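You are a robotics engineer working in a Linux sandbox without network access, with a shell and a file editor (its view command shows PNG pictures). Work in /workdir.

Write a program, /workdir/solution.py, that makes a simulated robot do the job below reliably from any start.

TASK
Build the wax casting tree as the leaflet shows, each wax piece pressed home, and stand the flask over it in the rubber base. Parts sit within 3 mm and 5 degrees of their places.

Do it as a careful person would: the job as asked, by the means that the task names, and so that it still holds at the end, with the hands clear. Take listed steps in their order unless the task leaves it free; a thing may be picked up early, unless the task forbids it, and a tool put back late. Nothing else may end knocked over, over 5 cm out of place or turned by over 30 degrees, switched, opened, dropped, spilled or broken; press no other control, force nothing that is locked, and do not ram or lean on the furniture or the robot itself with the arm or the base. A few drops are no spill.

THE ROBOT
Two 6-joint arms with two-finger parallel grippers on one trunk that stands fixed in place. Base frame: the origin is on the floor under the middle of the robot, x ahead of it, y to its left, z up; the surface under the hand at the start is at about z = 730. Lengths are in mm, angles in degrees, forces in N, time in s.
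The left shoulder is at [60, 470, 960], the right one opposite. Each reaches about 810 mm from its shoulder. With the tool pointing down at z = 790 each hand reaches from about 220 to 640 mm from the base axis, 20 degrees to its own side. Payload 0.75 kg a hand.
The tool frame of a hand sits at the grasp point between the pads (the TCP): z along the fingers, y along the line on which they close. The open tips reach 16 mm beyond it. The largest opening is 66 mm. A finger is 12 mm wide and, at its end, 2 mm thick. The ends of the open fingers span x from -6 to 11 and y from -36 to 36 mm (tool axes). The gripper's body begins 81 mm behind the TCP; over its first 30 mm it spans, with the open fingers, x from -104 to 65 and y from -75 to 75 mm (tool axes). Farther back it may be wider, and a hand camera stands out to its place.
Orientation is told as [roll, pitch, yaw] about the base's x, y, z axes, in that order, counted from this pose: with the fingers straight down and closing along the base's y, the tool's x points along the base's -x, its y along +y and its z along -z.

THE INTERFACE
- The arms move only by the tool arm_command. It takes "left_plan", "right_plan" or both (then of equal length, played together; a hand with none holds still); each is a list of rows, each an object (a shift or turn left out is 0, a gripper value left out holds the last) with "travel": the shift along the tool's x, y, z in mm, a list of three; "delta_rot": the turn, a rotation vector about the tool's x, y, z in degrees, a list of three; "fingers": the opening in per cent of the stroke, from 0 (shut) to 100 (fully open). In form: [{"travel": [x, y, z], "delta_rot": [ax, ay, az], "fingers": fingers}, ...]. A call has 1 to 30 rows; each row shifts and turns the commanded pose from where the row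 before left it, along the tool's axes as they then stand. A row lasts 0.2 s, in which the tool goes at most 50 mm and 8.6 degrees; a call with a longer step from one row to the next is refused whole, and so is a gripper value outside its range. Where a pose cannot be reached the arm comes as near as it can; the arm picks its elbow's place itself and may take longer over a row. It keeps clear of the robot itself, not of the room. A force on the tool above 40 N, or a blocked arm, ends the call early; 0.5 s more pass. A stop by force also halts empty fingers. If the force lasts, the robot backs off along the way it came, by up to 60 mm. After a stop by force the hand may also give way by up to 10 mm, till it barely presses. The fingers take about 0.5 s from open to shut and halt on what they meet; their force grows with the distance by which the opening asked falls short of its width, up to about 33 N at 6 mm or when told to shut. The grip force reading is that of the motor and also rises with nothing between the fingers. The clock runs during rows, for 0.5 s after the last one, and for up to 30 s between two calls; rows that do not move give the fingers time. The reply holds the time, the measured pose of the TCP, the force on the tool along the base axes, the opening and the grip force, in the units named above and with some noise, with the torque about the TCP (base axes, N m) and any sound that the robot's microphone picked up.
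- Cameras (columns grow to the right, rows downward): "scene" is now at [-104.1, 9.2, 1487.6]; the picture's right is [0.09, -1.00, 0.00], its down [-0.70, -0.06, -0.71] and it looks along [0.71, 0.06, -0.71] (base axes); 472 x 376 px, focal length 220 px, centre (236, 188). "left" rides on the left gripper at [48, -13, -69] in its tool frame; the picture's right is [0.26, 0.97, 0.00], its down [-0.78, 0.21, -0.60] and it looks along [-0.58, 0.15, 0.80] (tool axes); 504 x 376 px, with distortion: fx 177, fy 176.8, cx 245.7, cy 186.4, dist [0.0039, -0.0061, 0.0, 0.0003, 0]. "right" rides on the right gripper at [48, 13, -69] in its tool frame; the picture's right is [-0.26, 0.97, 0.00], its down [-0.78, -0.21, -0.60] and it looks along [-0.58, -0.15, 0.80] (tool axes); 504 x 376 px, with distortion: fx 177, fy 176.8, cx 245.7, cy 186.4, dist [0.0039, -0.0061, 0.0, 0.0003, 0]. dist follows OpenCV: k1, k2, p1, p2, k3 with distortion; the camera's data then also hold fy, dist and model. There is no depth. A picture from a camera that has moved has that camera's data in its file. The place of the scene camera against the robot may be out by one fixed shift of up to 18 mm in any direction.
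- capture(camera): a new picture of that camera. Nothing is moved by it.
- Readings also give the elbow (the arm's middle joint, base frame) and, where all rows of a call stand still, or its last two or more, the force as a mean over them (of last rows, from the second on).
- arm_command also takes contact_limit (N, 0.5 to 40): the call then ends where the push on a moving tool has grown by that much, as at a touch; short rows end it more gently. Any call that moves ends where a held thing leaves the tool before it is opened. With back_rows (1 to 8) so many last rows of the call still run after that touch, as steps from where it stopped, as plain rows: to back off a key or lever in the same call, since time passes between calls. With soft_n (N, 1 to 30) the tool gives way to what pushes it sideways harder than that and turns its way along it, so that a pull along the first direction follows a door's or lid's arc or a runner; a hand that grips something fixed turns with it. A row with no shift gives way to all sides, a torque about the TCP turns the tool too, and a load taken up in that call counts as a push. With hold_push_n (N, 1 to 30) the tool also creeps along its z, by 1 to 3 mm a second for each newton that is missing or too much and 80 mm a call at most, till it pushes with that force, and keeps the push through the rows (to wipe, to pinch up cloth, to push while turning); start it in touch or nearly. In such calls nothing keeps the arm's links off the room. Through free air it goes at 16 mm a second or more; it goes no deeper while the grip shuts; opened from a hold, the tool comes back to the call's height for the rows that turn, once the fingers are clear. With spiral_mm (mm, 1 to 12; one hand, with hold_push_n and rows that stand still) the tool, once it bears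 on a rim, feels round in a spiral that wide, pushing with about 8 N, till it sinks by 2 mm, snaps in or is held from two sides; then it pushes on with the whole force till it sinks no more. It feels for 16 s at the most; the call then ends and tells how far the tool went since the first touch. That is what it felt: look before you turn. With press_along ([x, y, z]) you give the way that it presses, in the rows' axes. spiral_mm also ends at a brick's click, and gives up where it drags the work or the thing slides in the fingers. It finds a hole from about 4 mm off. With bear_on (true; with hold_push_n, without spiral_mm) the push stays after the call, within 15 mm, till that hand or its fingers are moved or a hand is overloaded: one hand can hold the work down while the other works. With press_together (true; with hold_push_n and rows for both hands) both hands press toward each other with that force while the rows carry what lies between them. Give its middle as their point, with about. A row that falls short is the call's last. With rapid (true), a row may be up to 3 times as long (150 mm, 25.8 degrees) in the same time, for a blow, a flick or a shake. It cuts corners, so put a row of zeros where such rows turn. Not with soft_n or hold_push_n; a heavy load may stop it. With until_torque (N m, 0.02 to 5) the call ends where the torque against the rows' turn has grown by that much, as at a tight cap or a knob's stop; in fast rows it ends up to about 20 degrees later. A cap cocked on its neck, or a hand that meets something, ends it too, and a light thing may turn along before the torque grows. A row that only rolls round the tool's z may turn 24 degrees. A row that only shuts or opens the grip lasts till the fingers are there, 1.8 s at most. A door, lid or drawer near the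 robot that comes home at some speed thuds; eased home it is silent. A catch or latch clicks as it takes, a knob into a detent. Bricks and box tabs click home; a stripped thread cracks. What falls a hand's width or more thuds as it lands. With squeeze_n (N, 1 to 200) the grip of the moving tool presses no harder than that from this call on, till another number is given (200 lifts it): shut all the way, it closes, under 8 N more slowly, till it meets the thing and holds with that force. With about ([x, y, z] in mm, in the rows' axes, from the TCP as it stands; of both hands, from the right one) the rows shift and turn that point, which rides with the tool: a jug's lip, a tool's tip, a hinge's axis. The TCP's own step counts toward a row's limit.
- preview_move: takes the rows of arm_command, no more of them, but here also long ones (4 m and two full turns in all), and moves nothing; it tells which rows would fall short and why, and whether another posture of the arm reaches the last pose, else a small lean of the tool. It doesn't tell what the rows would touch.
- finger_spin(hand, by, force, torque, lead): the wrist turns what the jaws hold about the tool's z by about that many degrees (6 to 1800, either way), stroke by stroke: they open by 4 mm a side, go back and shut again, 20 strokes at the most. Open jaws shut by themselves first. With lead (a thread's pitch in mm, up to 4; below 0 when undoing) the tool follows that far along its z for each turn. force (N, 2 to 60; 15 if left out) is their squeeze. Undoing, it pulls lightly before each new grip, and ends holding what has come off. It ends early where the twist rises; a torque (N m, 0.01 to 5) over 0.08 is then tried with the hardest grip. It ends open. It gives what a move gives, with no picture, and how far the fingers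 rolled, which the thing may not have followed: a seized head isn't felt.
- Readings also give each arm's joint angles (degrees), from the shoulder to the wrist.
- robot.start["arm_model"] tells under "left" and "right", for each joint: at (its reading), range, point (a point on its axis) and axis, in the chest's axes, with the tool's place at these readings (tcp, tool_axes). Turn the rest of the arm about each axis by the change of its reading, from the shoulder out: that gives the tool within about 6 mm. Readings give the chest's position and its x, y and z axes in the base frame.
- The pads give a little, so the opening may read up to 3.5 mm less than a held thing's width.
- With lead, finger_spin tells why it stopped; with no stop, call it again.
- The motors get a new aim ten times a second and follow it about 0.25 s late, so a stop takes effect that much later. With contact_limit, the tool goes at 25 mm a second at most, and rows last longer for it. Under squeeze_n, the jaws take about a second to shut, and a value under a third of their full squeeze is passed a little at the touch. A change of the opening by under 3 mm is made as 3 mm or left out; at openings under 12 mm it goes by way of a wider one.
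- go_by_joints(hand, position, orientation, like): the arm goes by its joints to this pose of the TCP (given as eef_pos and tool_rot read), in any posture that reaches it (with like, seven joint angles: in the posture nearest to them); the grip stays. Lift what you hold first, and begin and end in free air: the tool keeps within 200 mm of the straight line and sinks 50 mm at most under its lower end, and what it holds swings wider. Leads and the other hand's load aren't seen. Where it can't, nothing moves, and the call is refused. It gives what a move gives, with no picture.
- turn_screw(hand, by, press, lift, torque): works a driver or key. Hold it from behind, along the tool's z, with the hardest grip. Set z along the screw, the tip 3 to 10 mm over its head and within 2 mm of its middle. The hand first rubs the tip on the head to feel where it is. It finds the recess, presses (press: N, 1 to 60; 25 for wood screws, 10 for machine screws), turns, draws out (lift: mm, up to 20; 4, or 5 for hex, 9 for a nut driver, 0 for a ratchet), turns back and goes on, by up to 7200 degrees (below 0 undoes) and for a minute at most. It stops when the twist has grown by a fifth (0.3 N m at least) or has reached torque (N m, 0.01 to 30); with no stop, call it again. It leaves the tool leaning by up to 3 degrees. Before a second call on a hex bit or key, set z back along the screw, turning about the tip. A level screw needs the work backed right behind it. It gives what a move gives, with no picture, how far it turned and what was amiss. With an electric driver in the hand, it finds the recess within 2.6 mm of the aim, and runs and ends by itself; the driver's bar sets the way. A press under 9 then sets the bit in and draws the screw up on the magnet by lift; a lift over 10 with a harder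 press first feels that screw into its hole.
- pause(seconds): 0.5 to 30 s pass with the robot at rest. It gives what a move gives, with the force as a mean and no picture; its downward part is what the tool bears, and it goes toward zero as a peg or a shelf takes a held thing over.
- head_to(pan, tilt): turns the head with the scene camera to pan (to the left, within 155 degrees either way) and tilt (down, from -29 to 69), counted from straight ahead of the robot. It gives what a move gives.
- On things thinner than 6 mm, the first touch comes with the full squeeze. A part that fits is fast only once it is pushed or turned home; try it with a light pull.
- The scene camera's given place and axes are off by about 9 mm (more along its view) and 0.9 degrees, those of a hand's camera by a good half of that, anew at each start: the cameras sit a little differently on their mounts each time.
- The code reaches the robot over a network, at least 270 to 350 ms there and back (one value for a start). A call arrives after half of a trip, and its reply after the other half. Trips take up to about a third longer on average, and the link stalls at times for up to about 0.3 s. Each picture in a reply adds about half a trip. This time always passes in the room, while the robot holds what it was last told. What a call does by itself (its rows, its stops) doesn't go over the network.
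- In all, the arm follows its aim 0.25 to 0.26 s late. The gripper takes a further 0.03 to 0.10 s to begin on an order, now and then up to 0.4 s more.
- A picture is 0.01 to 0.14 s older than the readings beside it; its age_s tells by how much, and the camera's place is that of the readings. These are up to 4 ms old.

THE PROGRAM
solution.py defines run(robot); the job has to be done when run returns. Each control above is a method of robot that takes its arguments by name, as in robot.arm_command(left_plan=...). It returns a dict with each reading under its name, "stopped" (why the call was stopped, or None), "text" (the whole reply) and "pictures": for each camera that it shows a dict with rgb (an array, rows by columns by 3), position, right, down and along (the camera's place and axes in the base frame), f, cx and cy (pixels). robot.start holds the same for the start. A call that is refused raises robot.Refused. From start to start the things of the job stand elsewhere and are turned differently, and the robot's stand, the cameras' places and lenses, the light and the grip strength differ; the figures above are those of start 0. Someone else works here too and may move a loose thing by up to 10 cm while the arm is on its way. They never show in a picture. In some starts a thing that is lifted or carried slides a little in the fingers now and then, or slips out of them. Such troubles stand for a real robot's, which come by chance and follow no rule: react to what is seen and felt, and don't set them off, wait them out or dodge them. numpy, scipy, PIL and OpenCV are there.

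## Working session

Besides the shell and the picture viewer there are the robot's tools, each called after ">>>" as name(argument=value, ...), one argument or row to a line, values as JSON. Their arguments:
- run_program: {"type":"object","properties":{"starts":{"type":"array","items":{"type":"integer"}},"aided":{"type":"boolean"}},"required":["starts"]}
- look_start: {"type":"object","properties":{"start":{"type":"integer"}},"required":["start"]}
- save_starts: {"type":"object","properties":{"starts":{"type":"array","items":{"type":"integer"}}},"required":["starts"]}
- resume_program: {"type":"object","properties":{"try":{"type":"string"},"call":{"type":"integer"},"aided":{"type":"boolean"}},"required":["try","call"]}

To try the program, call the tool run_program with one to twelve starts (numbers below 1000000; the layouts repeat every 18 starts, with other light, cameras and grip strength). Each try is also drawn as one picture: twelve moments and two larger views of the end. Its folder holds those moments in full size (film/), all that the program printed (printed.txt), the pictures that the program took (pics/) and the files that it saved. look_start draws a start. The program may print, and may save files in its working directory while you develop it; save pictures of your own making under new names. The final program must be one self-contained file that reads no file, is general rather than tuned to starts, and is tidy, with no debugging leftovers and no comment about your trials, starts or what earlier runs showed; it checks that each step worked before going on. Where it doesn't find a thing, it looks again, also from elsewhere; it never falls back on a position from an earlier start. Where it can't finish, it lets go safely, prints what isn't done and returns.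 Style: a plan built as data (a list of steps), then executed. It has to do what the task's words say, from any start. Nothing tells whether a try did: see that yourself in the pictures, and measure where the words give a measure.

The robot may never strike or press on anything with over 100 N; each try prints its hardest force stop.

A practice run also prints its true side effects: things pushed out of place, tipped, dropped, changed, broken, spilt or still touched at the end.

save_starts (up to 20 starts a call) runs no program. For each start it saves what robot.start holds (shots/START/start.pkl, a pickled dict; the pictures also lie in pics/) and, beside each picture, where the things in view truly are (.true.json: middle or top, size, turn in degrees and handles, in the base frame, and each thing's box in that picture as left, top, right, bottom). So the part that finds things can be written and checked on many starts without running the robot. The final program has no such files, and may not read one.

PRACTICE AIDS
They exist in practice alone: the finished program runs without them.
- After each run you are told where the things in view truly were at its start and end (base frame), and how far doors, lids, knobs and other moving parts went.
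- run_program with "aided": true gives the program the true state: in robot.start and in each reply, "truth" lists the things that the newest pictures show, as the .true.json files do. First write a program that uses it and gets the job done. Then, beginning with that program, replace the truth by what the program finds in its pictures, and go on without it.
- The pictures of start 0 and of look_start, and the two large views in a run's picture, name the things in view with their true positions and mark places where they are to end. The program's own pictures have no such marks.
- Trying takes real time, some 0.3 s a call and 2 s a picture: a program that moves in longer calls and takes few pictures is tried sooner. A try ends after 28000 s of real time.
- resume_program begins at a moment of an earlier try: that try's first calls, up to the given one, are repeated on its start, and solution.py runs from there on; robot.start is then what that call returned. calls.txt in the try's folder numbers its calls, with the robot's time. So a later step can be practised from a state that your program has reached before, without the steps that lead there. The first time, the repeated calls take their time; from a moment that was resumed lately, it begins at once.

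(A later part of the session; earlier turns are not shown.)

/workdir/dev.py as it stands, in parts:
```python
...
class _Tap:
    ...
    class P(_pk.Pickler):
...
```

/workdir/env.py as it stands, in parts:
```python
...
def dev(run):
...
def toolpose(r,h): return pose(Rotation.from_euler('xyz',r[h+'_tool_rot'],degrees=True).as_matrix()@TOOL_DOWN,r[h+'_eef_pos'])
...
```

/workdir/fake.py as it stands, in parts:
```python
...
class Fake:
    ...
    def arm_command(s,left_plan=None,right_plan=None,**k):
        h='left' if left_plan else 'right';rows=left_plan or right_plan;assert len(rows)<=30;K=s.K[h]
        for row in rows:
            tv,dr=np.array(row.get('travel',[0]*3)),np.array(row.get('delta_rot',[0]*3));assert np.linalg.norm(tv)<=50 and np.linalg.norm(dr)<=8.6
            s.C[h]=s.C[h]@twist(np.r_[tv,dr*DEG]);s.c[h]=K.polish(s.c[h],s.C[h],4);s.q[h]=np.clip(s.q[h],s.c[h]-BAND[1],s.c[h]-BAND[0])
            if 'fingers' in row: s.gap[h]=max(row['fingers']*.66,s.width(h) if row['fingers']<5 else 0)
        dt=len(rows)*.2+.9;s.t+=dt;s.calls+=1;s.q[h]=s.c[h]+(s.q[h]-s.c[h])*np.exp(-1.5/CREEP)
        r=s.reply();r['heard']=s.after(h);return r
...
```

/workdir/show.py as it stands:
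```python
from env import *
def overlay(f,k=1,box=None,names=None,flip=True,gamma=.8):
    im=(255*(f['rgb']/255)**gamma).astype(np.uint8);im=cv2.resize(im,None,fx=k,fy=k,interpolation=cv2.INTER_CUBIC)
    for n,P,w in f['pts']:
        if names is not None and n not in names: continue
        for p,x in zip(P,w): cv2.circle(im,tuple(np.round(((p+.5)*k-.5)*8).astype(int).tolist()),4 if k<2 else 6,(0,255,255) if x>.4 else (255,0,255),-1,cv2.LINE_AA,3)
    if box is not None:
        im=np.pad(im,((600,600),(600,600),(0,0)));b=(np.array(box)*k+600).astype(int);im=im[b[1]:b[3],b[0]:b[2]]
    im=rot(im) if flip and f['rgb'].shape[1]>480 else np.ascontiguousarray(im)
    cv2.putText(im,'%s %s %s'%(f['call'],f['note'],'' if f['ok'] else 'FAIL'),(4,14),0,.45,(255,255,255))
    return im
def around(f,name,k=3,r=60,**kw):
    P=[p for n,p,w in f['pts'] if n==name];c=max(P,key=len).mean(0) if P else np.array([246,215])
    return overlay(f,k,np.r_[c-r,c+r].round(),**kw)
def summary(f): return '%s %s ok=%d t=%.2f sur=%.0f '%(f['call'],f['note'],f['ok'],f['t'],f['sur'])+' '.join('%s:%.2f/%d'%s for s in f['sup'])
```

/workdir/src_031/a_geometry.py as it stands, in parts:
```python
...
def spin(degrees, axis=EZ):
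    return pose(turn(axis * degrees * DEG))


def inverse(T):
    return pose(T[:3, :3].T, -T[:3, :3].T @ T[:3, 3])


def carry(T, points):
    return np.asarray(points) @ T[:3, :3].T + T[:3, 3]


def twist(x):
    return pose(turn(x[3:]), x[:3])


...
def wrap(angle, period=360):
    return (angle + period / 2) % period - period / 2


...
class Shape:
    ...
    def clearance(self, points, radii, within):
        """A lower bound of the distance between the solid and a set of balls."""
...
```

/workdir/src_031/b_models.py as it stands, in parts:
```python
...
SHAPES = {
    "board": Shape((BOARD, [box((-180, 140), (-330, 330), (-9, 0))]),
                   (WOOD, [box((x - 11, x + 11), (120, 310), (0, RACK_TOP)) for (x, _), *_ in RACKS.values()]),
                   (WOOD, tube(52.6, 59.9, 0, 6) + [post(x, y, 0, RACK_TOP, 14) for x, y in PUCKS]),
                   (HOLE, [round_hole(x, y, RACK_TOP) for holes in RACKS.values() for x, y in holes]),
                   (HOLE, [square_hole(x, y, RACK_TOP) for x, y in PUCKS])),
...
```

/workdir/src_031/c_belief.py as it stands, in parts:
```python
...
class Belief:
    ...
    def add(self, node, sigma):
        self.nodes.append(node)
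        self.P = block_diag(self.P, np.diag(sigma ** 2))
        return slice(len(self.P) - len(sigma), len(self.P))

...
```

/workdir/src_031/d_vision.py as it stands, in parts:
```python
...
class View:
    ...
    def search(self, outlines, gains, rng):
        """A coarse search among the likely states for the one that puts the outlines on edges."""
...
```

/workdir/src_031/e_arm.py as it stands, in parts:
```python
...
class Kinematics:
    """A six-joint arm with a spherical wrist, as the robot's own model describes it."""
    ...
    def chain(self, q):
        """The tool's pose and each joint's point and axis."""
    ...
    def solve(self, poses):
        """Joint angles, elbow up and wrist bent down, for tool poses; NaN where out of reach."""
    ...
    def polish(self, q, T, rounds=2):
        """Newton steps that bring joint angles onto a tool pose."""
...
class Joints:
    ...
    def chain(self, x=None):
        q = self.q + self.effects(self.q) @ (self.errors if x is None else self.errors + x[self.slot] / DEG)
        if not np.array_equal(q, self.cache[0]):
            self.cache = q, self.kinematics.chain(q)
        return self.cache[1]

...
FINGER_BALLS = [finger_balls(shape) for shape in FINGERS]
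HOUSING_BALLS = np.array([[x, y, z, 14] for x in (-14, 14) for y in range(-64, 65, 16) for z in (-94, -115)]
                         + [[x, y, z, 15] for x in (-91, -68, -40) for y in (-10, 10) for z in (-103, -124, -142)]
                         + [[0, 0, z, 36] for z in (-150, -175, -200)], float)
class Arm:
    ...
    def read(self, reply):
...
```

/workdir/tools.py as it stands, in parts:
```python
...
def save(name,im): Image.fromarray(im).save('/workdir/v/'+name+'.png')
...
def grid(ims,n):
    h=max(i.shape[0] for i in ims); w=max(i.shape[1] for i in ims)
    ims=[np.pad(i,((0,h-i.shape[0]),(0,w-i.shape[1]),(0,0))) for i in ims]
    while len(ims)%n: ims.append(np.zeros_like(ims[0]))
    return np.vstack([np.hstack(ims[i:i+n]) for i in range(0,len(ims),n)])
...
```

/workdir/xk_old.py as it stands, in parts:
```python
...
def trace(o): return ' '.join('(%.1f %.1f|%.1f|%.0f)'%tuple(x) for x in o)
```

View /workdir/runs/032_start43/film.png

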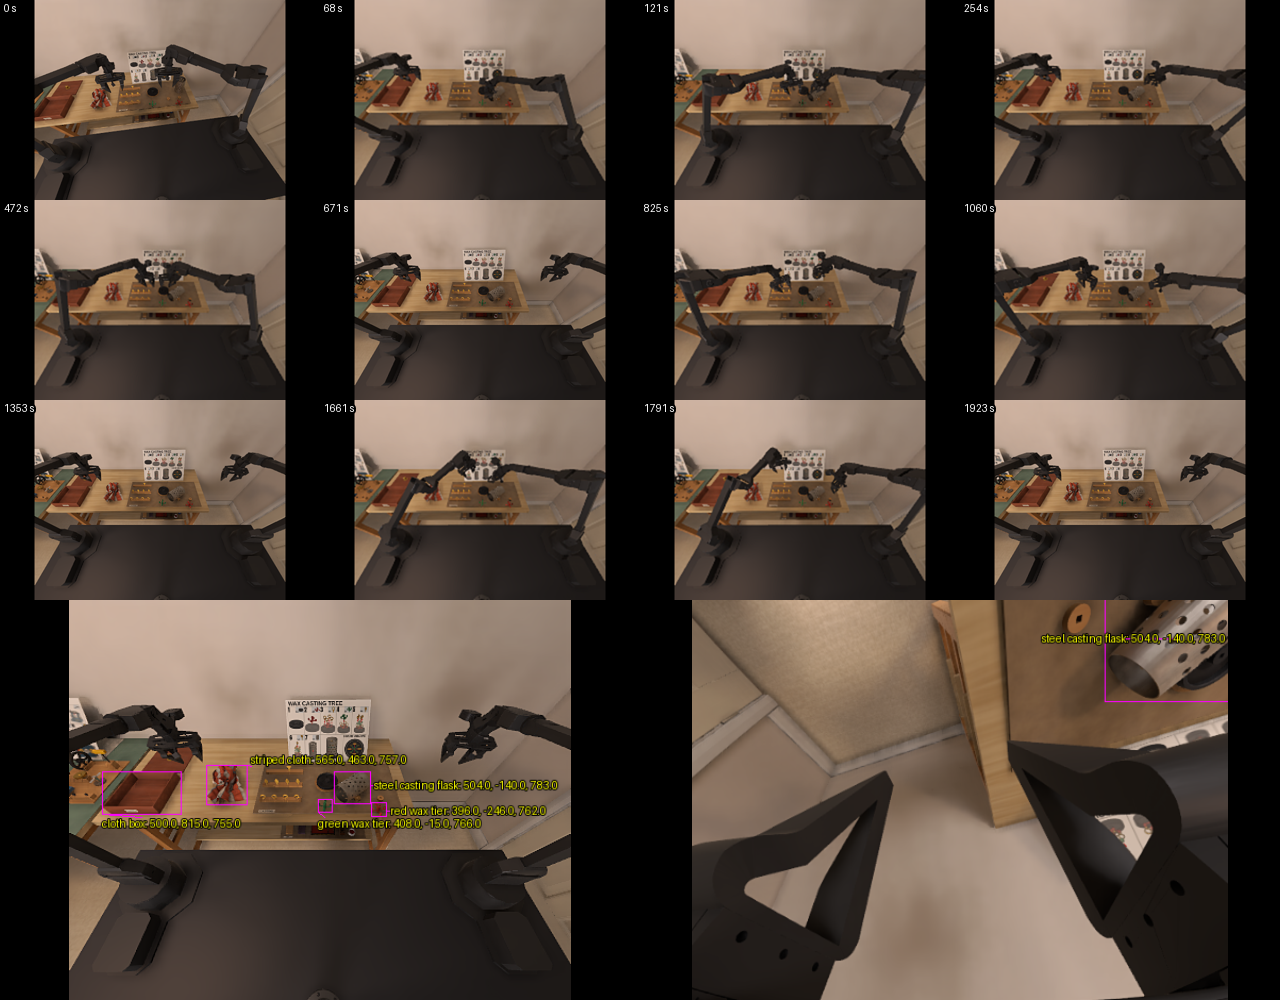

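```bash
cd /workdir && export OMP_NUM_THREADS=1 OPENBLAS_NUM_THREADS=1 && cat > t77.py <<'E'
from show import *
D=dev('032_start43')
for i,(n,k,r) in enumerate(D['log'][:32]):
    t=[t for t in r.get('truth',[]) if 'flask' in str(t)]
    print(i,n,[ (a,len(b) if isinstance(b,list) else b) for a,b in k.items()],r.get('time_s'),r.get('right_eef_pos'),r.get('right_tool_rot'),r.get('heard'),[{a:b for a,b in x.items() if 'middle' in a or 'turn' in a} for x in t])
for f in D['fits']:
    if 13<f['call']<31: print(summary(f))
ims=[];seen=set()
for f in D['fits']:
    if 13<f['call']<31 and f['call'] not in seen: seen.add(f['call']);ims.append(overlay(f,1,names=['flask']))
save('a',grid(ims[:6],3))
E
python3 t77.py | cut -c1-250
```

```text
0 start [] 0.0 [337.3, -108.2, 1043.4] [-0.6, 0.4, 0.1] None [{}]
1 head_to [('pan', 0), ('tilt', 52)] 2.3 [337.3, -108.1, 1043.5] [-0.6, 0.4, 0.1] None [{}]
2 capture [('camera', 'scene')] None None None None [{}]
3 arm_command [('left_plan', 15)] 6.8 [337.4, -108.1, 1043.7] [-0.6, 0.4, 0.1] None [{}]
4 arm_command [('right_plan', 19)] 11.7 [453.2, -469.0, 987.1] [1.3, -12.9, -0.6] None [{}]
5 capture [('camera', 'scene')] None None None None [{}]
6 arm_command [('left_plan', 19)] 19.8 [452.9, -469.0, 986.4] [1.3, -12.8, -0.6] None [{}]
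7 capture [('camera', 'left')] None None None None [{}]
8 arm_command [('left_plan', 17)] 25.2 [452.8, -469.0, 986.2] [1.3, -12.8, -0.6] None [{}]
9 capture [('camera', 'left')] None None None None [{}]
10 arm_command [('right_plan', 20)] 31.2 [479.6, -112.2, 948.3] [23.6, -21.5, 18.1] None [{}]
11 capture [('camera', 'right')] None None None None [{}]
12 arm_command [('left_plan', 25)] 38.3 [479.7, -112.0, 948.7] [23.7, -21.6, 18.1] None [{}]
13 arm_command [('right_plan', 17)] 42.6 [453.9, -470.7, 986.6] [0.9, -13.2, -0.4] None [{}]
14 capture [('camera', 'scene')] None None None None [{}]
15 arm_command [('right_plan', 12)] 49.4 [444.2, -333.5, 923.8] [12.7, 0.3, 17.7] None [{}]
16 capture [('camera', 'right')] None None None None [{}]
17 arm_command [('right_plan', 11)] 54.0 [454.0, -469.9, 989.7] [0.4, -13.2, -0.3] None [{}]
18 capture [('camera', 'scene')] None None None None [{}]
19 arm_command [('right_plan', 26)] 61.3 [381.5, 34.6, 820.1] [-3.2, -35.5, 52.7] None [{}]
20 capture [('camera', 'right')] None None None None [{}]
21 arm_command [('right_plan', 23)] 68.1 [454.7, -34.5, 818.4] [-3.7, -24.6, 89.8] None [{}]
22 capture [('camera', 'right')] None None None None [{}]
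23 arm_command [('right_plan', 26)] 77.3 [451.1, -471.6, 984.7] [1.2, -12.7, -0.6] None [{}]
24 capture [('camera', 'scene')] None None None None [{}]
25 arm_command [('right_plan', 21)] 83.7 [394.8, -239.4, 829.8] [-5.1, -33.0, 6.6] None [{}]
26 capture [('camera', 'right')] None None None None [{}]
27 arm_command [('right_plan', 30)] 92.1 [405.8, -266.3, 847.6] [3.9, -25.7, 65.4] None [{}]
28 arm_command [('right_plan', 15)] 96.1 [419.3, -266.7, 821.1] [2.8, -32.8, 74.9] None [{}]
29 capture [('camera', 'right')] None None None None [{}]
30 arm_command [('right_plan', 23)] 105.2 [452.6, -469.6, 989.5] [0.4, -13.4, -0.1] None [{}]
31 capture [('camera', 'scene')] None None None None [{}]
14  ok=1 t=0.21 sur=0 board:0.61/249 base:0.71/29 ring:0.42/11 ring:0.35/19 ring:0.08/18 ring:0.20/20 leaf:0.46/25 leaf:0.17/24 leaf:0.44/20 leaf:0.39/23 fan:0.23/20
16 inspect ok=1 t=0.22 sur=0 board:0.30/196 ring:0.60/25 ring:0.59/30 ring:0.63/29 ring:0.61/32
16 inspect ok=1 t=0.23 sur=0 flask:0.73/155
16 inspect ok=1 t=0.24 sur=0 flask:0.73/161
18 inspect ok=1 t=0.29 sur=0 board:0.63/243 base:0.78/25 ring:0.43/9 ring:0.29/18 ring:0.06/16 ring:0.21/19 leaf:0.52/23 leaf:0.23/21 leaf:0.41/18 leaf:0.53/22 fan:0.21/19 flask:0.60/71
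20 inspect ok=1 t=0.37 sur=0 board:0.66/246 base:0.32/40 ring:0.65/38 ring:0.55/90 ring:0.58/109 leaf:0.77/34 leaf:0.79/37 leaf:0.78/43 leaf:0.81/38 fan:0.75/32
22 inspect ok=1 t=0.32 sur=0 board:0.53/273 base:0.65/83 ring:0.63/39 ring:0.55/35 ring:0.76/35 ring:0.88/49 leaf:0.45/37 leaf:0.66/39 leaf:0.69/47 leaf:0.79/51
22 inspect ok=1 t=0.10 sur=0 green:0.83/278
22 inspect ok=1 t=0.08 sur=0 green:0.82/277
24 inspect ok=1 t=0.31 sur=0 board:0.63/242 base:0.69/24 ring:0.39/18 ring:0.30/17 ring:0.10/17 ring:0.21/20 leaf:0.46/23 leaf:0.16/21 leaf:0.37/18 leaf:0.38/21 fan:0.21/20 flask:0.09/76 green:0.96/24
26 inspect ok=1 t=0.38 sur=0 board:0.40/160 flask:0.01/328
29 inspect ok=1 t=0.64 sur=0 board:0.16/241 base:0.02/65 ring:0.22/31 ring:0.65/20 ring:0.78/19 ring:0.66/30 leaf:0.03/19 leaf:0.02/24 leaf:0.00/23 leaf:0.02/28 fan:0.12/26 flask:0.00/105 green:0.73/44
29 inspect ok=1 t=0.11 sur=0 red:0.68/340
29 inspect ok=1 t=0.08 sur=0 red:0.68/338
```

View /workdir/v/a.png

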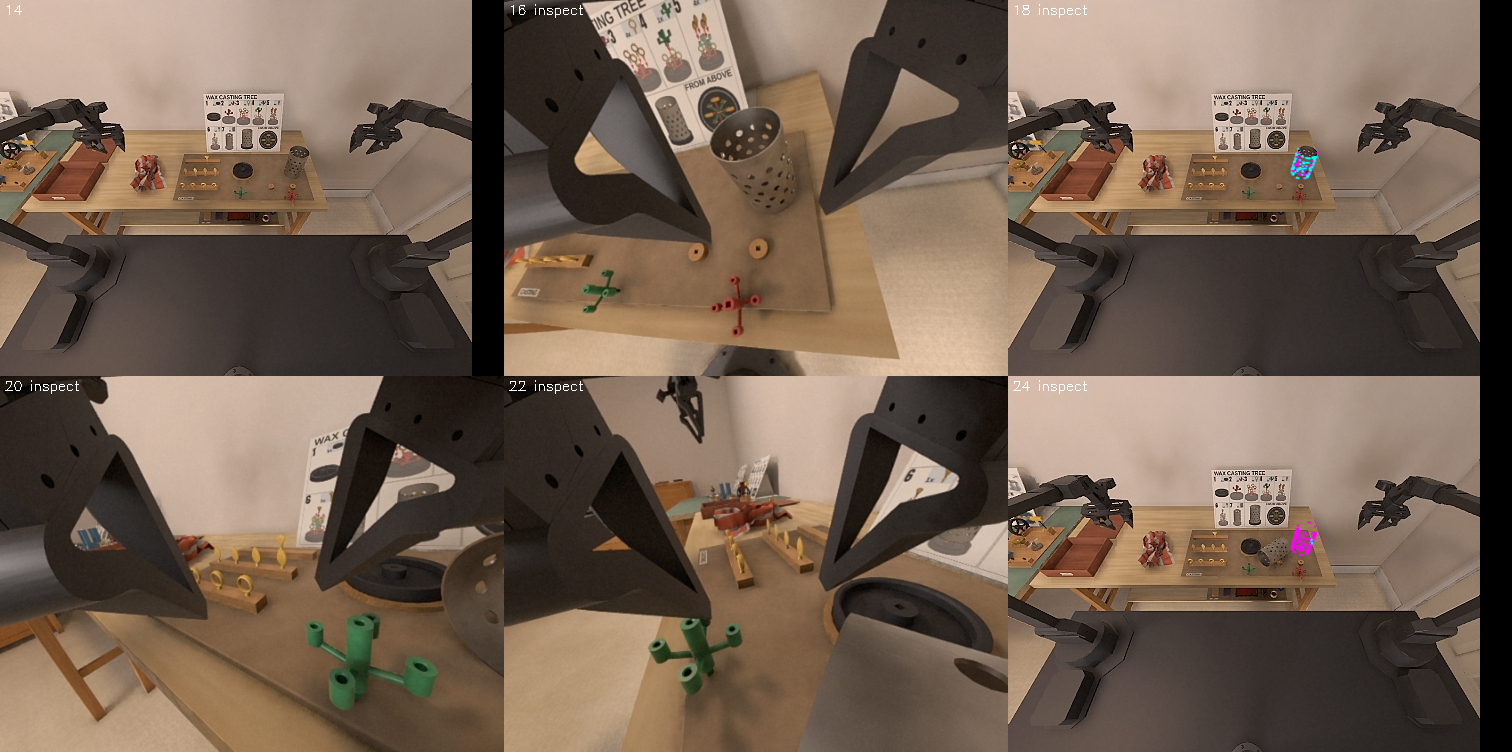

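```bash
cd /workdir && export OMP_NUM_THREADS=1 OPENBLAS_NUM_THREADS=1 && cat > t77.py <<'E'
from show import *
D=dev('032_start43');h='right'
for i in (16,17,18,19,20,21):
    r=D['log'][i][2];print(i,[t for t in r.get('truth',[]) if 'flask' in str(t)][:1], r.get('right_force'))
print(D['log'][19][2]['text'][:1500])
S=D['log'][0][2];K=Kinematics(S['arm_model'][h],np.array(S['chest position']));C=toolpose(S,h)
f=[f for f in D['fits'] if f['call']==18][0];P=dict(f['poses']);F=P['flask'];print(F[:3,3])
sh=SHAPES['flask']
for i,(n,k,r) in enumerate(D['log'][:22]):
    if n!='arm_command' or h+'_plan' not in k: continue
    for row in k[h+'_plan']:
        C=C@twist(np.r_[np.round(row.get('travel',[0]*3),1),np.radians(row.get('delta_rot',[0]*3))])
        if i==19:
            q=K.polish(K.solve(C)[0],C);T,pts,_=K.chain(q)
            loc=np.vstack([FINGER_BALLS[0]-[0,33,0,0],FINGER_BALLS[1]+[0,33,0,0],HOUSING_BALLS])
            p=carry(inverse(F)@T,loc[:,:3]);L=carry(inverse(F),np.linspace(pts[4],pts[2],8))
            print(q.round(0),'tcp',T[:3,3].round(0),'wrist',pts[4].round(0),'hand %.0f link %.0f'%(sh.clearance(p,loc[:,3],200),sh.clearance(L,np.full(8,38.),200)))
E
python3 t77.py | cut -c1-330
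```

```text
16 [{'name': 'steel casting flask', 'centre': [567.0, -290.0, 809.0], 'size': [89.0, 89.0, 140.0], 'yaw': -180.0, 'tilt': 0, 'foot_top_z': [739.0, 879.0]}] None
17 [{'name': 'steel casting flask', 'centre': [567.0, -290.0, 809.0], 'size': [89.0, 89.0, 140.0], 'yaw': -180.0, 'tilt': 0, 'foot_top_z': [739.0, 879.0]}] [3.0, 1.0, 3.2]
18 [{'name': 'steel casting flask', 'centre': [567.0, -290.0, 809.0], 'size': [89.0, 89.0, 140.0], 'yaw': -180.0, 'tilt': 0, 'foot_top_z': [739.0, 879.0]}] None
19 [{'name': 'steel casting flask', 'centre': [504.0, -140.0, 783.0], 'size': [89.0, 89.0, 140.0], 'yaw': -142.0, 'tilt': 90, 'foot_top_z': [729.0, 837.0]}] [1.0, 1.6, 0.2]
20 [{'name': 'steel casting flask', 'centre': [504.0, -140.0, 783.0], 'size': [89.0, 89.0, 140.0], 'yaw': -142.0, 'tilt': 90, 'foot_top_z': [729.0, 837.0]}] None
21 [{'name': 'steel casting flask', 'centre': [504.0, -140.0, 783.0], 'size': [89.0, 89.0, 140.0], 'yaw': -142.0, 'tilt': 90, 'foot_top_z': [729.0, 837.0]}] [-3.0, -3.4, -0.5]
time_s: 61.3
left_eef_pos: [453.7, 470.5, 989.2]
left_tool_rot: [-0.7, -13.4, 0.2]
left_force: [-2.0, 0.4, -0.3]
left_mean force: [-1.73, 0.16, 0.29]
left_torque: [-0.01, -0.09, -0.01]
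left_finger_gap: 66.0
left_grasp_force: 0.1
left_joint angles: [-0.5, -0.4, 0.0, 105.2, 0.9, 61.9, -0.8]
left_elbow: [118.0, 470.0, 1260.0]
right_eef_pos: [381.5, 34.6, 820.1]
right_tool_rot: [-3.2, -35.5, 52.7]
right_force: [1.0, 1.6, 0.2]
right_mean force: [0.05, -0.61, 1.01]
right_torque: [-0.16, 0.13, -0.09]
right_finger_gap: 66.0
right_grasp_force: 0.1
right_joint angles: [60.0, 39.7, 0.0, 84.9, -20.5, 21.7, 25.1]
right_elbow: [179.0, -264.1, 1153.2]
right joints allow a turn about the tool's z of: [150.0, -200.0]
chest position: [-0.0, -0.1, 959.9]
chest axes: [[1.0, 0.0, 0.0], [0.0, 1.0, 0.0], [0.0, 0.0, 1.0]]
head pan, tilt: [-0.1, 52.0]
[ 562.36 -285.66  742.14]
[  1.   1. 104.  -1.  61.   1.] tcp [ 462. -463.  985.] wrist [ 416. -461. 1179.] hand 133 link 200
[  3.   2. 104.  -1.  60.   2.] tcp [ 467. -456.  982.] wrist [ 419. -453. 1176.] hand 125 link 200
[  4.   3. 103.  -2.  59.   2.] tcp [ 473. -446.  979.] wrist [ 423. -444. 1172.] hand 116 link 200
[  6.   4. 103.  -3.  58.   3.] tcp [ 480. -434.  975.] wrist [ 427. -432. 1167.] hand 105 link 200
[  8.   6. 102.  -3.  57.   4.] tcp [ 488. -418.  970.] wrist [ 432. -416. 1161.] hand 92 link 200
[ 11.   8. 101.  -4.  55.   5.] tcp [ 496. -398.  963.] wrist [ 437. -397. 1154.] hand 77 link 200
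[ 14.  10. 100.  -5.  53.   6.] tcp [ 504. -373.  955.] wrist [ 441. -374. 1145.] hand 61 link 200
[18. 12. 99. -6. 50.  8.] tcp [ 511. -344.  946.] wrist [ 443. -348. 1134.] hand 46 link 200
[22. 15. 97. -8. 47.  9.] tcp [ 516. -310.  936.] wrist [ 444. -318. 1122.] hand 35 link 200
[26. 18. 96. -9. 45. 11.] tcp [ 518. -272.  924.] wrist [ 441. -285. 1108.] hand 26 link 198
[ 30.  21.  94. -11.  42.  13.] tcp [ 516. -233.  912.] wrist [ 435. -252. 1093.] hand 15 link 187
[ 35.  24.  93. -12.  39.  15.] tcp [ 510. -192.  899.] wrist [ 425. -219. 1078.] hand 20 link 179
[ 39.  26.  91. -13.  36.  16.] tcp [ 500. -152.  887.] wrist [ 413. -187. 1063.] hand 41 link 177
[ 43.  29.  90. -15.  33.  18.] tcp [ 486. -115.  874.] wrist [ 398. -159. 1048.] hand 63 link 179
[ 46.  31.  89. -16.  31.  19.] tcp [471. -81. 863.] wrist [ 382. -133. 1034.] hand 86 link 186
[ 49.  33.  88. -17.  28.  21.] tcp [454. -52. 852.] wrist [ 367. -112. 1021.] hand 108 link 194
[ 52.  35.  87. -18.  27.  22.] tcp [438. -28. 843.] wrist [ 352.  -94. 1010.] hand 124 link 200
[ 54.  37.  86. -18.  25.  23.] tcp [423.  -8. 835.] wrist [ 339.  -80. 1001.] hand 142 link 200
[ 56.  38.  86. -19.  24.  23.] tcp [410.   7. 829.] wrist [327. -70. 993.] hand 155 link 200
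[ 58.  39.  85. -19.  23.  24.] tcp [399.  20. 824.] wrist [318. -61. 987.] hand 200 link 200
[ 59.  40.  85. -20.  22.  25.] tcp [390.  30. 819.] wrist [310. -54. 982.] hand 200 link 200
[ 60.  41.  84. -20.  21.  25.] tcp [381.  38. 815.] wrist [302. -48. 977.] hand 200 link 200
[ 60.  41.  84. -20.  21.  25.] tcp [381.  38. 815.] wrist [302. -48. 977.] hand 200 link 200
[ 60.  40.  85. -20.  21.  25.] tcp [382.  37. 822.] wrist [303. -50. 983.] hand 200 link 200
[ 60.  40.  85. -20.  21.  25.] tcp [382.  37. 822.] wrist [303. -50. 983.] hand 200 link 200
[ 60.  40.  85. -20.  21.  25.] tcp [382.  37. 822.] wrist [303. -50. 983.] hand 200 link 200
```

```bash
cd /workdir && export OMP_NUM_THREADS=1 OPENBLAS_NUM_THREADS=1 && sed -n 17,22p runs/032_start43/calls.txt | cut -c1-120; cp solution.py sol_032.py; python3 - <<'E'
from env import *
D=dev('032_start43');rows=D['log'][19][1]['right_plan']
open('solution.py','w').write('ROWS=%r\n'%rows+'''
def run(robot):
    for i in range(0,18,2):
        r=robot.arm_command(right_plan=ROWS[i:i+2])
        print(i,r['right_eef_pos'],r['right_force'],[(t['centre'],t['tilt']) for t in r['truth'] if 'flask' in t['name']])
''')
E
```

```text
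17 54.0 s arm_command
18 54.4 s capture
19 61.3 s arm_command
20 61.7 s capture
21 68.1 s arm_command
22 68.5 s capture
```

>>> resume_program(
  try="032_start43",
  call=18,
  aided=true,
)

```text
start 43: the program ran to its end; ended at 67 s after 9 calls; force stops 0; side effects: none; picture: runs/033_start43/film.png
truly, at the start (base frame, mm): steel casting flask middle [567.0, -290.0, 809.0], turned -180.0 degrees; red wax tier middle [396.0, -246.0, 762.0], turned -170.0 degrees; green wax tier middle [408.0, -15.0, 766.0], turned -52.0 degrees; beeswax ring middle [460.0, 260.0, 762.0], turned -90.0 degrees; beeswax ring middle [460.0, 210.0, 762.0], turned -90.0 degrees; beeswax ring middle [460.0, 160.0, 762.0], turned -90.0 degrees; beeswax ring middle [460.0, 110.0, 762.0], turned -90.0 degrees; beeswax leaf middle [550.0, 260.0, 765.0], turned -90.0 degrees; beeswax leaf middle [550.0, 210.0, 765.0], turned -90.0 degrees; beeswax leaf middle [550.0, 160.0, 765.0], turned -90.0 degrees; beeswax fan middle [640.0, 160.0, 764.0], turned -90.0 degrees; rubber sprue base middle [570.0, -30.0, 750.0], turned -90.0 degrees; casting kit board middle [550.0, -30.0, 741.0], turned -90.0 degrees; striped cloth middle [565.0, 463.0, 757.0], its own corners [[664.0, 511.0, 748.0], [696.0, 466.0, 744.0], [475.0, 345.0, 730.0], [469.0, 514.0, 730.0]], 29% lying open
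truly, at the end (base frame, mm): steel casting flask middle [526.0, -118.0, 784.0], turned -124.0 degrees; red wax tier middle [396.0, -246.0, 762.0], turned -170.0 degrees; green wax tier middle [408.0, -15.0, 766.0], turned -52.0 degrees; beeswax ring middle [460.0, 260.0, 762.0], turned -90.0 degrees; beeswax ring middle [460.0, 210.0, 762.0], turned -90.0 degrees; beeswax ring middle [460.0, 160.0, 762.0], turned -90.0 degrees; beeswax ring middle [460.0, 110.0, 762.0], turned -90.0 degrees; beeswax leaf middle [550.0, 260.0, 765.0], turned -90.0 degrees; beeswax leaf middle [550.0, 210.0, 765.0], turned -90.0 degrees; beeswax leaf middle [550.0, 160.0, 765.0], turned -90.0 degrees; beeswax leaf middle [550.0, 110.0, 765.0], turned -90.0 degrees; beeswax fan middle [640.0, 160.0, 764.0], turned -90.0 degrees; casting kit board middle [550.0, -30.0, 741.0], turned -90.0 degrees; rubber sprue base middle [570.0, -30.0, 750.0], turned -90.0 degrees; striped cloth middle [565.0, 463.0, 757.0], its own corners [[664.0, 511.0, 748.0], [696.0, 466.0, 744.0], [475.0, 345.0, 730.0], [469.0, 514.0, 730.0]], 29% lying open; casting tree leaflet middle [830.0, -37.0, 863.0], turned -89.0 degrees
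0 [462.7, -455.6, 981.9] [-10.6, -0.9, -1.4] [([567.0, -290.0, 809.0], 0)]
2 [474.1, -434.9, 975.7] [-10.1, -1.4, -2.1] [([567.0, -290.0, 809.0], 0)]
4 [490.4, -399.4, 963.7] [-10.0, -2.3, -0.5] [([567.0, -290.0, 809.0], 0)]
6 [507.6, -345.9, 947.1] [-9.6, -3.2, -0.9] [([567.0, -290.0, 809.0], 0)]
8 [515.4, -275.8, 925.6] [-9.8, -5.7, -0.7] [([540.0, -250.0, 809.0], 0)]
10 [509.0, -194.3, 900.6] [-9.4, -6.0, 0.4] [([537.0, -246.0, 809.0], 0)]
12 [485.3, -119.1, 876.7] [-8.6, -8.6, 1.1] [([531.0, -213.0, 821.0], 25)]
14 [450.1, -55.1, 855.9] [-8.7, -7.1, 2.4] [([510.0, -150.0, 795.0], 80)]
16 [423.4, -9.9, 839.8] [-7.8, -10.8, 3.2] [([522.0, -124.0, 784.0], 90)]
```

```bash
cd /workdir && export OMP_NUM_THREADS=1 OPENBLAS_NUM_THREADS=1 && cat t64.py; for r in 032_start24 032_start37 032_start40; do echo $r; grep -E "PICK|released|TROUBLE" runs/$r/trace.txt | cut -c1-150; done
```

```text
from env import *
for run in ('026_start38','026_start24','026_start22','026_start29'):
    D=dev(run);last={};print(run)
    for i,(n,k,r) in enumerate(D['log']):
        out=[]
        for t in r.get('truth',[]) or []:
            nm=t['name'].split()[0]
            if nm in('red','green','rubber') or 'board' in t['name']:
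                near=np.hypot(*(np.array(t['centre'][:2])-last.get('bc',[0,0])))<8
                if nm=='rubber': last['bc']=t['centre'][:2]
                if (near or nm=='casting') and t['centre'][2]<850:
                    v=int(t['yaw'])
                    if last.get(nm)!=v: out.append('%s%d'%(nm[:2],v));last[nm]=v
        if r.get('heard'): out.append('SNAP')
        if out: print('%d:'%i+','.join(out),end=' ')
    print()
032_start24
[30 96s] PICK right red at [  31.3 -128.7   -2.5] tilt 45 askew 0 to [ 0.  0. 13.]    cpu 19
[73 190s]  released red at [-0.  -0.  -0.   0.2  0.1  0.3] sup 0.71/428 base [-0.3  1.   0.1  0.   0.  -1.3]
[92 236s] PICK left ring at [-109.9  290.     4.6] tilt 47 askew 0 to [  0.  -27.   20.2]    cpu 30
[123 306s]  released ring at [-0.2 -0.  -0.   0.  -0.1  1.7] sup 0.87/128 base [-0.7  0.7  0.  -0.   0.  26.4]
[123 306s] PICK left ring at [-109.7  240.     4.7] tilt 47 askew 0 to [27.   0.  20.2]    cpu 38
[154 370s]  released ring at [-0.2 -0.1  0.1  0.5 -0.1  1.1] sup 0.83/128 base [ 0.4  0.8  0.1 -0.  -0.  26. ]
[154 370s] PICK left ring at [-109.7  190.     4.5] tilt 42 askew 0 to [-27.    0.   20.2]    cpu 44
[187 446s]  released ring at [-0.1  0.1 -0.1 -0.3 -0.2  1.1] sup 0.88/129 base [ 0.5 -0.2  0.  -0.   0.  25.3]
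[187 446s] PICK left ring at [-109.9  140.3    4.9] tilt 42 askew 0 to [ 0.  27.  20.2]    cpu 51
[224 516s]  released ring at [-0.   0.  -0.1 -0.2  0.   0.5] sup 0.89/132 base [ 0.2  0.6  0.1 -0.   0.  26.7]
[224 516s] PICK left green at [-128.1   47.9    0. ] tilt 35 askew 0 to [ 0.   0.  36.5]    cpu 58
[266 604s]  released green at [-0.1  0.1 -0.2  0.1 -0.1  0.3] sup 0.75/351 base [-0.   0.3  0.1 -0.   0.  25.2]
[266 604s] PICK left leaf at [-19.9 290.    4.7] tilt 42 askew 0 to [-17.7 -17.7  31.5]    cpu 66
[298 670s]  released leaf at [-0.   0.1 -0.1 -0.4  0.1  0.3] sup 0.81/153 base [-0.7  0.2  0.1 -0.   0.  24.1]
[298 670s] PICK left leaf at [-20.1 240.    4.9] tilt 47 askew 0 to [ 17.7 -17.7  31.5]    cpu 72
[330 736s]  released leaf at [-0.1  0.1 -0.1 -0.3 -0.   1.1] sup 0.97/147 base [-0.6  0.7  0.1 -0.   0.  25.4]
[330 736s] PICK left leaf at [-20.1 190.1   5. ] tilt 42 askew 0 to [17.7 17.7 31.5]    cpu 78
[364 805s]  released leaf at [-0.  -0.   0.   0.   0.1  0.1] sup 0.71/114 base [ 0.1  0.6  0.1 -0.   0.  26.1]
[364 805s] PICK left leaf at [-20. 140.   5.] tilt 42 askew 0 to [-17.7  17.7  31.5]    cpu 86
[397 870s]  released leaf at [-0.  -0.   0.  -0.   0.1  0.7] sup 0.81/121 base [-0.5  0.4  0.1 -0.   0.  25.2]
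[397 870s] PICK left fan at [ 70.  190.    5.4] tilt 42 askew 0 to [-110.  240.    5.] relay EDGE  cpu 96
[429 938s]  released fan at [ 0.2  0.3  0.6 -0.  -0.  -0. ] sup 0.89/110 base [-0.2  0.3  0.1 -0.   0.  25.2]
[429 938s] PICK left fan at [-109.9  240.3    5.6] tilt 42 askew 0 to [ 0.   0.  44.5]    cpu 100
[461 1014s]  released fan at [-0.2 -0.1  0.1  0.  -0.1  2.2] sup 0.94/138 base [-0.2  0.1  0.1 -0.   0.  24.9]
[519 1138s]   TROUBLE the tree does not turn
032_start37
[30 99s] PICK right red at [-125.6 -111.4    1.9] tilt 35 askew 0 to [ 0.  0. 13.]    cpu 19
[75 186s]  released red at [-0.1  0.1  0.1  0.1  0.  -0.2] sup 0.65/350 base [-0.2 -0.2 -0.  -0.1  0.1 -1.3]
[75 186s] PICK left ring at [-110.1  290.     5. ] tilt 47 askew 0 to [  0.  -27.   20.2]    cpu 28
[109 274s]  released ring at [-0.1  0.  -0.1 -0.1 -0.1  1.2] sup 0.84/129 base [ 0.7 -0.3  0.  -0.1  0.1  0.6]
[109 274s] PICK left ring at [-109.8  239.8    5. ] tilt 42 askew 0 to [27.   0.  20.2]    cpu 39
[143 342s]  released ring at [-0.1  0.1 -0.1 -0.5 -0.1  0.4] sup 0.84/104 base [-0.   1.   0.  -0.1  0.1  1.4]
[143 342s] PICK left ring at [-110.   190.1    5.1] tilt 42 askew 0 to [-27.    0.   20.2]    cpu 48
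[193 443s]  released ring at [-0.1  0.1 -0.1 -0.3  0.   0.4] sup 0.84/105 base [-0.8  0.7  0.  -0.1  0.1  0.3]
[193 443s] PICK left ring at [-110.   140.     5.1] tilt 42 askew 0 to [ 0.  27.  20.2]    cpu 62
[228 511s]  released ring at [-0.1  0.1 -0.1 -0.4  0.   1.4] sup 0.89/126 base [-0.3  0.5  0.  -0.1  0.1  0.5]
[228 511s] PICK right green at [ -51.  -269.9    0.2] tilt 35 askew 0 to [ 0.   0.  36.5]    cpu 70
[263 606s]  released green at [-0.2  0.  -0.2 -0.1 -0.1  0.2] sup 0.75/329 base [-0.9 -0.2  0.  -0.1  0.   0.9]
[263 606s] PICK left leaf at [-20.  290.    4.9] tilt 42 askew 0 to [-17.7 -17.7  31.5]    cpu 80
[300 690s]  released leaf at [-0.   0.1 -0.1 -0.4  0.1  0.5] sup 0.88/142 base [-0.9  0.2  0.  -0.1  0.   0.7]
[300 690s] PICK left leaf at [-19.9 239.9   4.8] tilt 47 askew 0 to [ 17.7 -17.7  31.5]    cpu 91
[339 768s]  released leaf at [-0.1  0.2 -0.2 -0.6 -0.1 -0.1] sup 0.94/135 base [-0.6 -0.   0.  -0.1  0.   0.6]
[339 768s] PICK left leaf at [-20.1 190.1   5. ] tilt 42 askew 0 to [17.7 17.7 31.5]    cpu 101
[382 852s]  released leaf at [-0.1  0.  -0.1 -0.3  0.   1.4] sup 0.96/113 base [ 0.3  0.6  0.  -0.1  0.   2.4]
[382 852s] PICK left leaf at [-20.1 140.1   5. ] tilt 42 askew 0 to [-17.7  17.7  31.5]    cpu 111
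[417 920s]  released leaf at [-0.   0.1 -0.1 -0.3  0.1  0.5] sup 0.95/115 base [ 0.3  0.4  0.  -0.1  0.   2.1]
[417 920s] PICK left fan at [ 69.7 190.2   5.6] tilt 37 askew 0 to [ 0.   0.  44.5]    cpu 121
[453 991s]  released fan at [-0.2  0.3 -0.3 -1.1 -0.2  1.5] sup 0.96/130 base [ 0.3  0.1  0.  -0.1  0.   2.3]
[453 991s] PICK right flask at [  41.7 -158.     0.5] tilt 20 askew 0 to [0. 0. 8.]    cpu 130
[503 1108s]  released flask at [ -0.8  -0.4   0.4  -0.    0.3 -60. ] sup 0.69/183 base [ 0.2 -0.1  0.  -0.1  0.   2.3]
032_start40
[29 88s] PICK right red at [  45.5 -295.7    0.6] tilt 35 askew 0 to [ 0.  0. 13.]    cpu 19
[67 171s]  released red at [ 0.1  0.1  0.1  0.  -0.   0.1] sup 0.70/344 base [ 0.6 -0.  -0.  -0.   0.  -0.1]
[67 171s] PICK right ring at [-110.  140.    5.] tilt 22 askew 0 to [ 0.  27.  20.2]    cpu 25
[100 242s]  released ring at [ 0.  -0.  -0.   0.1  0.2 -1.6] sup 0.89/109 base [-0.6 -0.2 -0.1 -0.   0.   1.5]
[100 242s] PICK right ring at [-109.8  190.     5.1] tilt 42 askew 0 to [27.   0.  20.2]    cpu 31
[132 311s]  released ring at [-0.1 -0.1 -0.1  0.2  0.  -0.6] sup 0.75/111 base [-1.2  0.4 -0.1 -0.   0.   1.5]
[132 311s] PICK right ring at [-109.7  240.1    5. ] tilt 42 askew 0 to [-27.    0.   20.2]    cpu 36
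[171 395s]  released ring at [-0.1 -0.1 -0.1  0.4 -0.1 -0.6] sup 0.56/121 base [-1.1  0.3 -0.1 -0.1  0.   0.7]
[171 395s] PICK right ring at [-109.9  289.9    4.2] tilt 42 askew 0 to [  0.  -27.   20.2]    cpu 44
[205 467s]  released ring at [-0.  -0.1 -0.1  0.3  0.  -0.7] sup 0.81/114 base [-1.  -0.2 -0.1 -0.1  0.   0.2]
[205 467s] PICK right green at [  50.1 -144.3    0. ] tilt 35 askew 0 to [ 0.   0.  36.5]    cpu 48
[236 526s]  released green at [ 0.  -0.1 -0.2  0.2  0.1 -0. ] sup 0.72/364 base [-1.3  0.  -0.1 -0.1  0.  -0. ]
[236 526s] PICK right leaf at [-19.8 140.2   4.9] tilt 42 askew 0 to [17.7 17.7 31.5]    cpu 55
[272 602s]  released leaf at [-0.2 -0.1 -0.1  0.4 -0.2 -1.8] sup 0.94/134 base [-1.3  0.3 -0.1 -0.1  0.   0.1]
[272 602s] PICK right leaf at [-19.8 190.3   4.8] tilt 42 askew 0 to [-17.7  17.7  31.5]    cpu 60
[305 671s]  released leaf at [-0.2 -0.  -0.1  0.2 -0.1 -1.2] sup 0.78/136 base [-1.1  0.8 -0.1 -0.1  0.   0.8]
[305 671s] PICK left leaf at [-19.9 240.5   4.7] tilt 42 askew 0 to [-110.  240.    5.] relay   cpu 67
[337 744s]  released leaf at [-0.4  0.5 -0.6 -0.3  0.2  1.5] sup 0.74/133 base [-1.   0.2 -0.1 -0.1  0.   0.9]
[337 744s] PICK right leaf at [-110.4  240.5    4.4] tilt 42 askew 0 to [-17.7 -17.7  31.5]    cpu 75
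[378 832s]  released leaf at [-0.1 -0.1 -0.1  0.2 -0.1 -0.6] sup 0.92/106 base [-0.8 -0.5 -0.1 -0.1  0.  -0.9]
[378 832s] PICK left leaf at [-19.9 290.2   4.9] tilt 42 askew 0 to [-110.  240.    5.] relay   cpu 82
[408 903s]  released leaf at [-0.5  0.3 -0.3 -0.2  0.2  1.5] sup 0.76/145 base [-0.8 -0.7 -0.1 -0.1  0.  -1. ]
[408 903s] PICK right leaf at [-110.5  240.3    4.7] tilt 42 askew 0 to [ 17.7 -17.7  31.5]    cpu 94
[447 987s]  released leaf at [-0.2  0.1  0.  -0.1 -0.3 -1.1] sup 0.88/104 base [-0.4 -1.1 -0.1 -0.1  0.  -2.1]
[447 987s] PICK right fan at [ 69.8 190.2   5.5] tilt 47 askew -25 to [ 0.   0.  44.5]    cpu 103
[487 1070s]  released fan at [-0.1  0.1  0.1 -0.1  0.2 -2. ] sup 0.78/136 base [-0.3 -0.9 -0.1 -0.1  0.  -2.4]
[487 1070s] PICK right flask at [-174.     8.9    0.4] tilt 20 askew 0 to [0. 0. 8.]    cpu 108
[536 1182s]  released flask at [ -0.6   0.7   0.2   0.1  -0.2 149.7] sup 0.58/170 base [-0.4 -0.3 -0.1 -0.1  0.  -2.4]
```

```bash
cd /workdir && export OMP_NUM_THREADS=1 OPENBLAS_NUM_THREADS=1 && cat > yaws.py <<'E'
# true yaw of each piece against its tier right after release, with the grip used
from env import *
import re
for run in sys.argv[1:]:
    D=dev(run);L=open(glob.glob(f'runs/{run}*/trace.txt')[0]).read().split('\n');out=[]
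    base0=int(re.match(r'\[(\d+)',L[0]).group(1))
    for l in L:
        if 'PICK' in l: p=l
        m=re.match(r'\[(\d+) .*released (ring|leaf|fan) at \[(.*?)\]',l)
        if m and 'relay' not in p:
            i=int(m.group(1))-base0;T=D['log'][i][2].get('truth',[]);est=float(m.group(3).split()[-1])
            tier=[t for t in T if t['name'].startswith('red' if m.group(2)=='ring' else 'green')]
            if not tier: continue
            to=np.array(re.search(r'to \[(.*?)\]',p).group(1).split(),float);c=np.array(tier[0]['centre'][:2])
            by=float(l.split()[-1].strip(']'));w=c+carry(spin(by),[*to[:2],0])[:2]
            P=[t for t in T if m.group(2) in t['name'] and 'wax' in t['name'] and np.linalg.norm(t['centre'][:2]-w)<6]
            if P: out.append('%s%s k%s%s: %+.0f (est %+.1f; base err %+.1f)'%(p.split('PICK ')[1][0].upper(),m.group(2),re.search(r'askew (\S+)',p).group(1),' E' if 'EDGE' in p else '',wrap(P[0]['yaw']-tier[0]['yaw'],90),wrap(est,180),wrap(by-tier[0]['yaw'],90)))
    print(run,' | '.join(out))
E
ls -d runs/02[3-6]* | tr '\n' ' '; python3 yaws.py 032_start40 032_start24 032_start37 026_start22 026_start24 026_start29 026_start38 025_start1/ 2>&1 | tail -12; grep -h "PICK.*askew -\?[1-9]" runs/0*/trace.txt | wc -l;  grep -l "PICK.*askew -\?[1-9]" runs/0*/trace.txt; grep -n "lag" src_024/i_grasp.py src_025/i_grasp.py src_026/i_grasp.py | head
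```

```text
runs/023_start12 runs/024_start1 runs/024_start11 runs/024_start12 runs/024_start26 runs/024_start32 runs/024_start7 runs/025_start1 runs/025_start12 runs/025_start26 runs/025_start32 runs/026_start22 runs/026_start24 runs/026_start29 runs/026_start38 032_start40 Rring k0: -2 (est -1.6; base err -0.5) | Rring k0: -2 (est -0.6; base err -1.5) | Rring k0: -1 (est -0.6; base err -1.3) | Rring k0: +0 (est -0.7; base err -0.8) | Rleaf k0: -1 (est -1.8; base err -0.9) | Rleaf k0: -1 (est -1.2; base err -1.2) | Rleaf k0: +2 (est -0.6; base err -0.9) | Rleaf k0: +0 (est -1.1; base err -1.1) | Rfan k-25: -5 (est -2.0; base err -1.4)
Traceback (most recent call last):
  File "/workdir/yaws.py", line 15, in <module>
    by=float(l.split()[-1].strip(']'));w=c+carry(spin(by),[*to[:2],0])[:2]
ValueError: could not convert string to float: ''
7
runs/024_start1/trace.txt
runs/024_start11/trace.txt
runs/026_start22/trace.txt
runs/026_start29/trace.txt
runs/032_start40/trace.txt
src_026/i_grasp.py:17:def face_grips(height, width, lag=0):
src_026/i_grasp.py:18:    """Grips on the faces of a flat piece; lag is the angle to the pads within which friction holds it."""
src_026/i_grasp.py:19:    return [Grip(spin(side + lag * np.sign(askew)) @ shift(z=height), tilt, width, 22 + abs(askew) / 4,
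src_026/i_grasp.py:20:                 abs(tilt - 42) / 5 + abs(askew) / 4 + 10 * lag * bool(askew),
src_026/i_grasp.py:21:                 (1, 50, 50 if lag and not askew else 1), askew)
src_026/i_grasp.py:45:         "leaf": face_grips(30, 3.8, lag=3) + edge_grips(26.5, 16.2, 2.5),
src_026/i_grasp.py:46:         "fan": face_grips(32, 3.8, lag=3) + edge_grips(35.5, 20.8, 2.3),
```

```bash
cd /workdir && export OMP_NUM_THREADS=1 OPENBLAS_NUM_THREADS=1 && sed -i "s/by=float(l.split()\[-1\].strip('\]'))/by=float(l.replace(']',' ').split()[-1])/" yaws.py && python3 yaws.py 032_start24 032_start37 026_start22 026_start24 026_start29 026_start38 024_start11 2>&1 | tail -12; grep -h "PICK.*askew -\?[1-9]" runs/0*/trace.txt | cut -c1-120
```

```text
032_start24 Lring k0: +1 (est +1.7; base err -0.6) | Lring k0: +1 (est +1.1; base err +0.0) | Lring k0: +1 (est +1.1; base err +0.3) | Lring k0: +0 (est +0.5; base err -0.3) | Lleaf k0: -1 (est +0.3; base err +0.1) | Lleaf k0: -1 (est +1.1; base err -0.6) | Lleaf k0: +1 (est +0.1; base err +0.1) | Lleaf k0: -1 (est +0.7; base err +0.2) | Lfan k0: +0 (est +2.2; base err -0.1)
032_start37 Lring k0: +2 (est +1.2; base err +0.6) | Lring k0: +0 (est +0.4; base err -0.6) | Lring k0: +2 (est +0.4; base err +0.3) | Lring k0: +1 (est +1.4; base err -0.5) | Lleaf k0: -1 (est +0.5; base err -0.3) | Lleaf k0: +0 (est -0.1; base err -0.4) | Lleaf k0: -1 (est +1.4; base err -0.6) | Lleaf k0: -1 (est +0.5; base err -0.9) | Lfan k0: +0 (est +1.5; base err -0.7)
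026_start22 Rring k0: +0 (est +0.2; base err +2.7) | Rring k0: +0 (est -0.4; base err +3.1) | Rring k0: +0 (est +0.3; base err +3.4) | Rring k0: +3 (est +0.3; base err +3.2) | Rleaf k0: +1 (est -1.1; base err +3.6) | Rleaf k0: -1 (est -0.2; base err +2.5) | Rleaf k0: +2 (est +0.0; base err +3.4) | Rleaf k0: +1 (est +0.0; base err +3.5) | Rfan k-25: -3 (est -2.7; base err +3.3)
026_start24 Lring k0: +0 (est +0.4; base err +1.6) | Lring k0: +0 (est +1.1; base err +2.1) | Lring k0: +1 (est +0.9; base err +1.5) | Lring k0: -1 (est +0.3; base err +1.5)
026_start29 Rring k-17: +1 (est +0.1; base err -0.6) | Rring k0: +1 (est +0.3; base err -0.6) | Rring k0: -2 (est -0.3; base err -0.7) | Rring k-9: +0 (est +0.3; base err -0.7) | Rleaf k0: +0 (est -1.6; base err -1.3) | Rleaf k0: +2 (est +0.1; base err -1.8) | Rleaf k0: +0 (est +0.1; base err -1.5) | Rleaf k0: +1 (est -0.2; base err -0.8) | Rfan k0: +1 (est -1.6; base err -1.1)
026_start38 Lring k0: +1 (est +0.5; base err -2.4) | Lring k0: -2 (est -0.5; base err -3.0) | Lring k0: +2 (est -0.3; base err -2.5) | Lring k0: +0 (est +0.3; base err -2.4) | Lleaf k0: +0 (est +0.8; base err -4.1) | Lleaf k0: -3 (est -0.3; base err -4.5) | Lleaf k0: -1 (est +0.5; base err -4.1) | Lleaf k0: +0 (est +0.5; base err -4.1) | Lfan k0: +0 (est +2.1; base err -4.4)
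024_start11 Rring k-17: +1 (est +1.9; base err -0.3) | Rring k0: +1 (est +0.9; base err -0.8) | Rring k0: +0 (est +0.7; base err -0.6)
[138 376s] PICK left ring at [-109.8  190.1    4.8] tilt 42 askew 25 to [27.   0.  20.2]  cpu 77
[84 219s] PICK right ring at [-110.3  140.     4.9] tilt 22 askew -17 to [ 0.  27.  20.2]  cpu 48
[177 439s] PICK right ring at [-110.   290.2    4.7] tilt 52 askew -9 to [  0.  -27.   20.2]  cpu 76
[455 995s] PICK right fan at [ 69.9 190.2   5.4] tilt 47 askew -25 to [ 0.   0.  44.5]    cpu 100
[94 228s] PICK right ring at [-109.8  140.     4.9] tilt 22 askew -17 to [ 0.  27.  20.2]    cpu 34
[188 438s] PICK right ring at [-109.8  290.1    5. ] tilt 52 askew -9 to [  0.  -27.   20.2]    cpu 47
[447 987s] PICK right fan at [ 69.8 190.2   5.5] tilt 47 askew -25 to [ 0.   0.  44.5]    cpu 103
```

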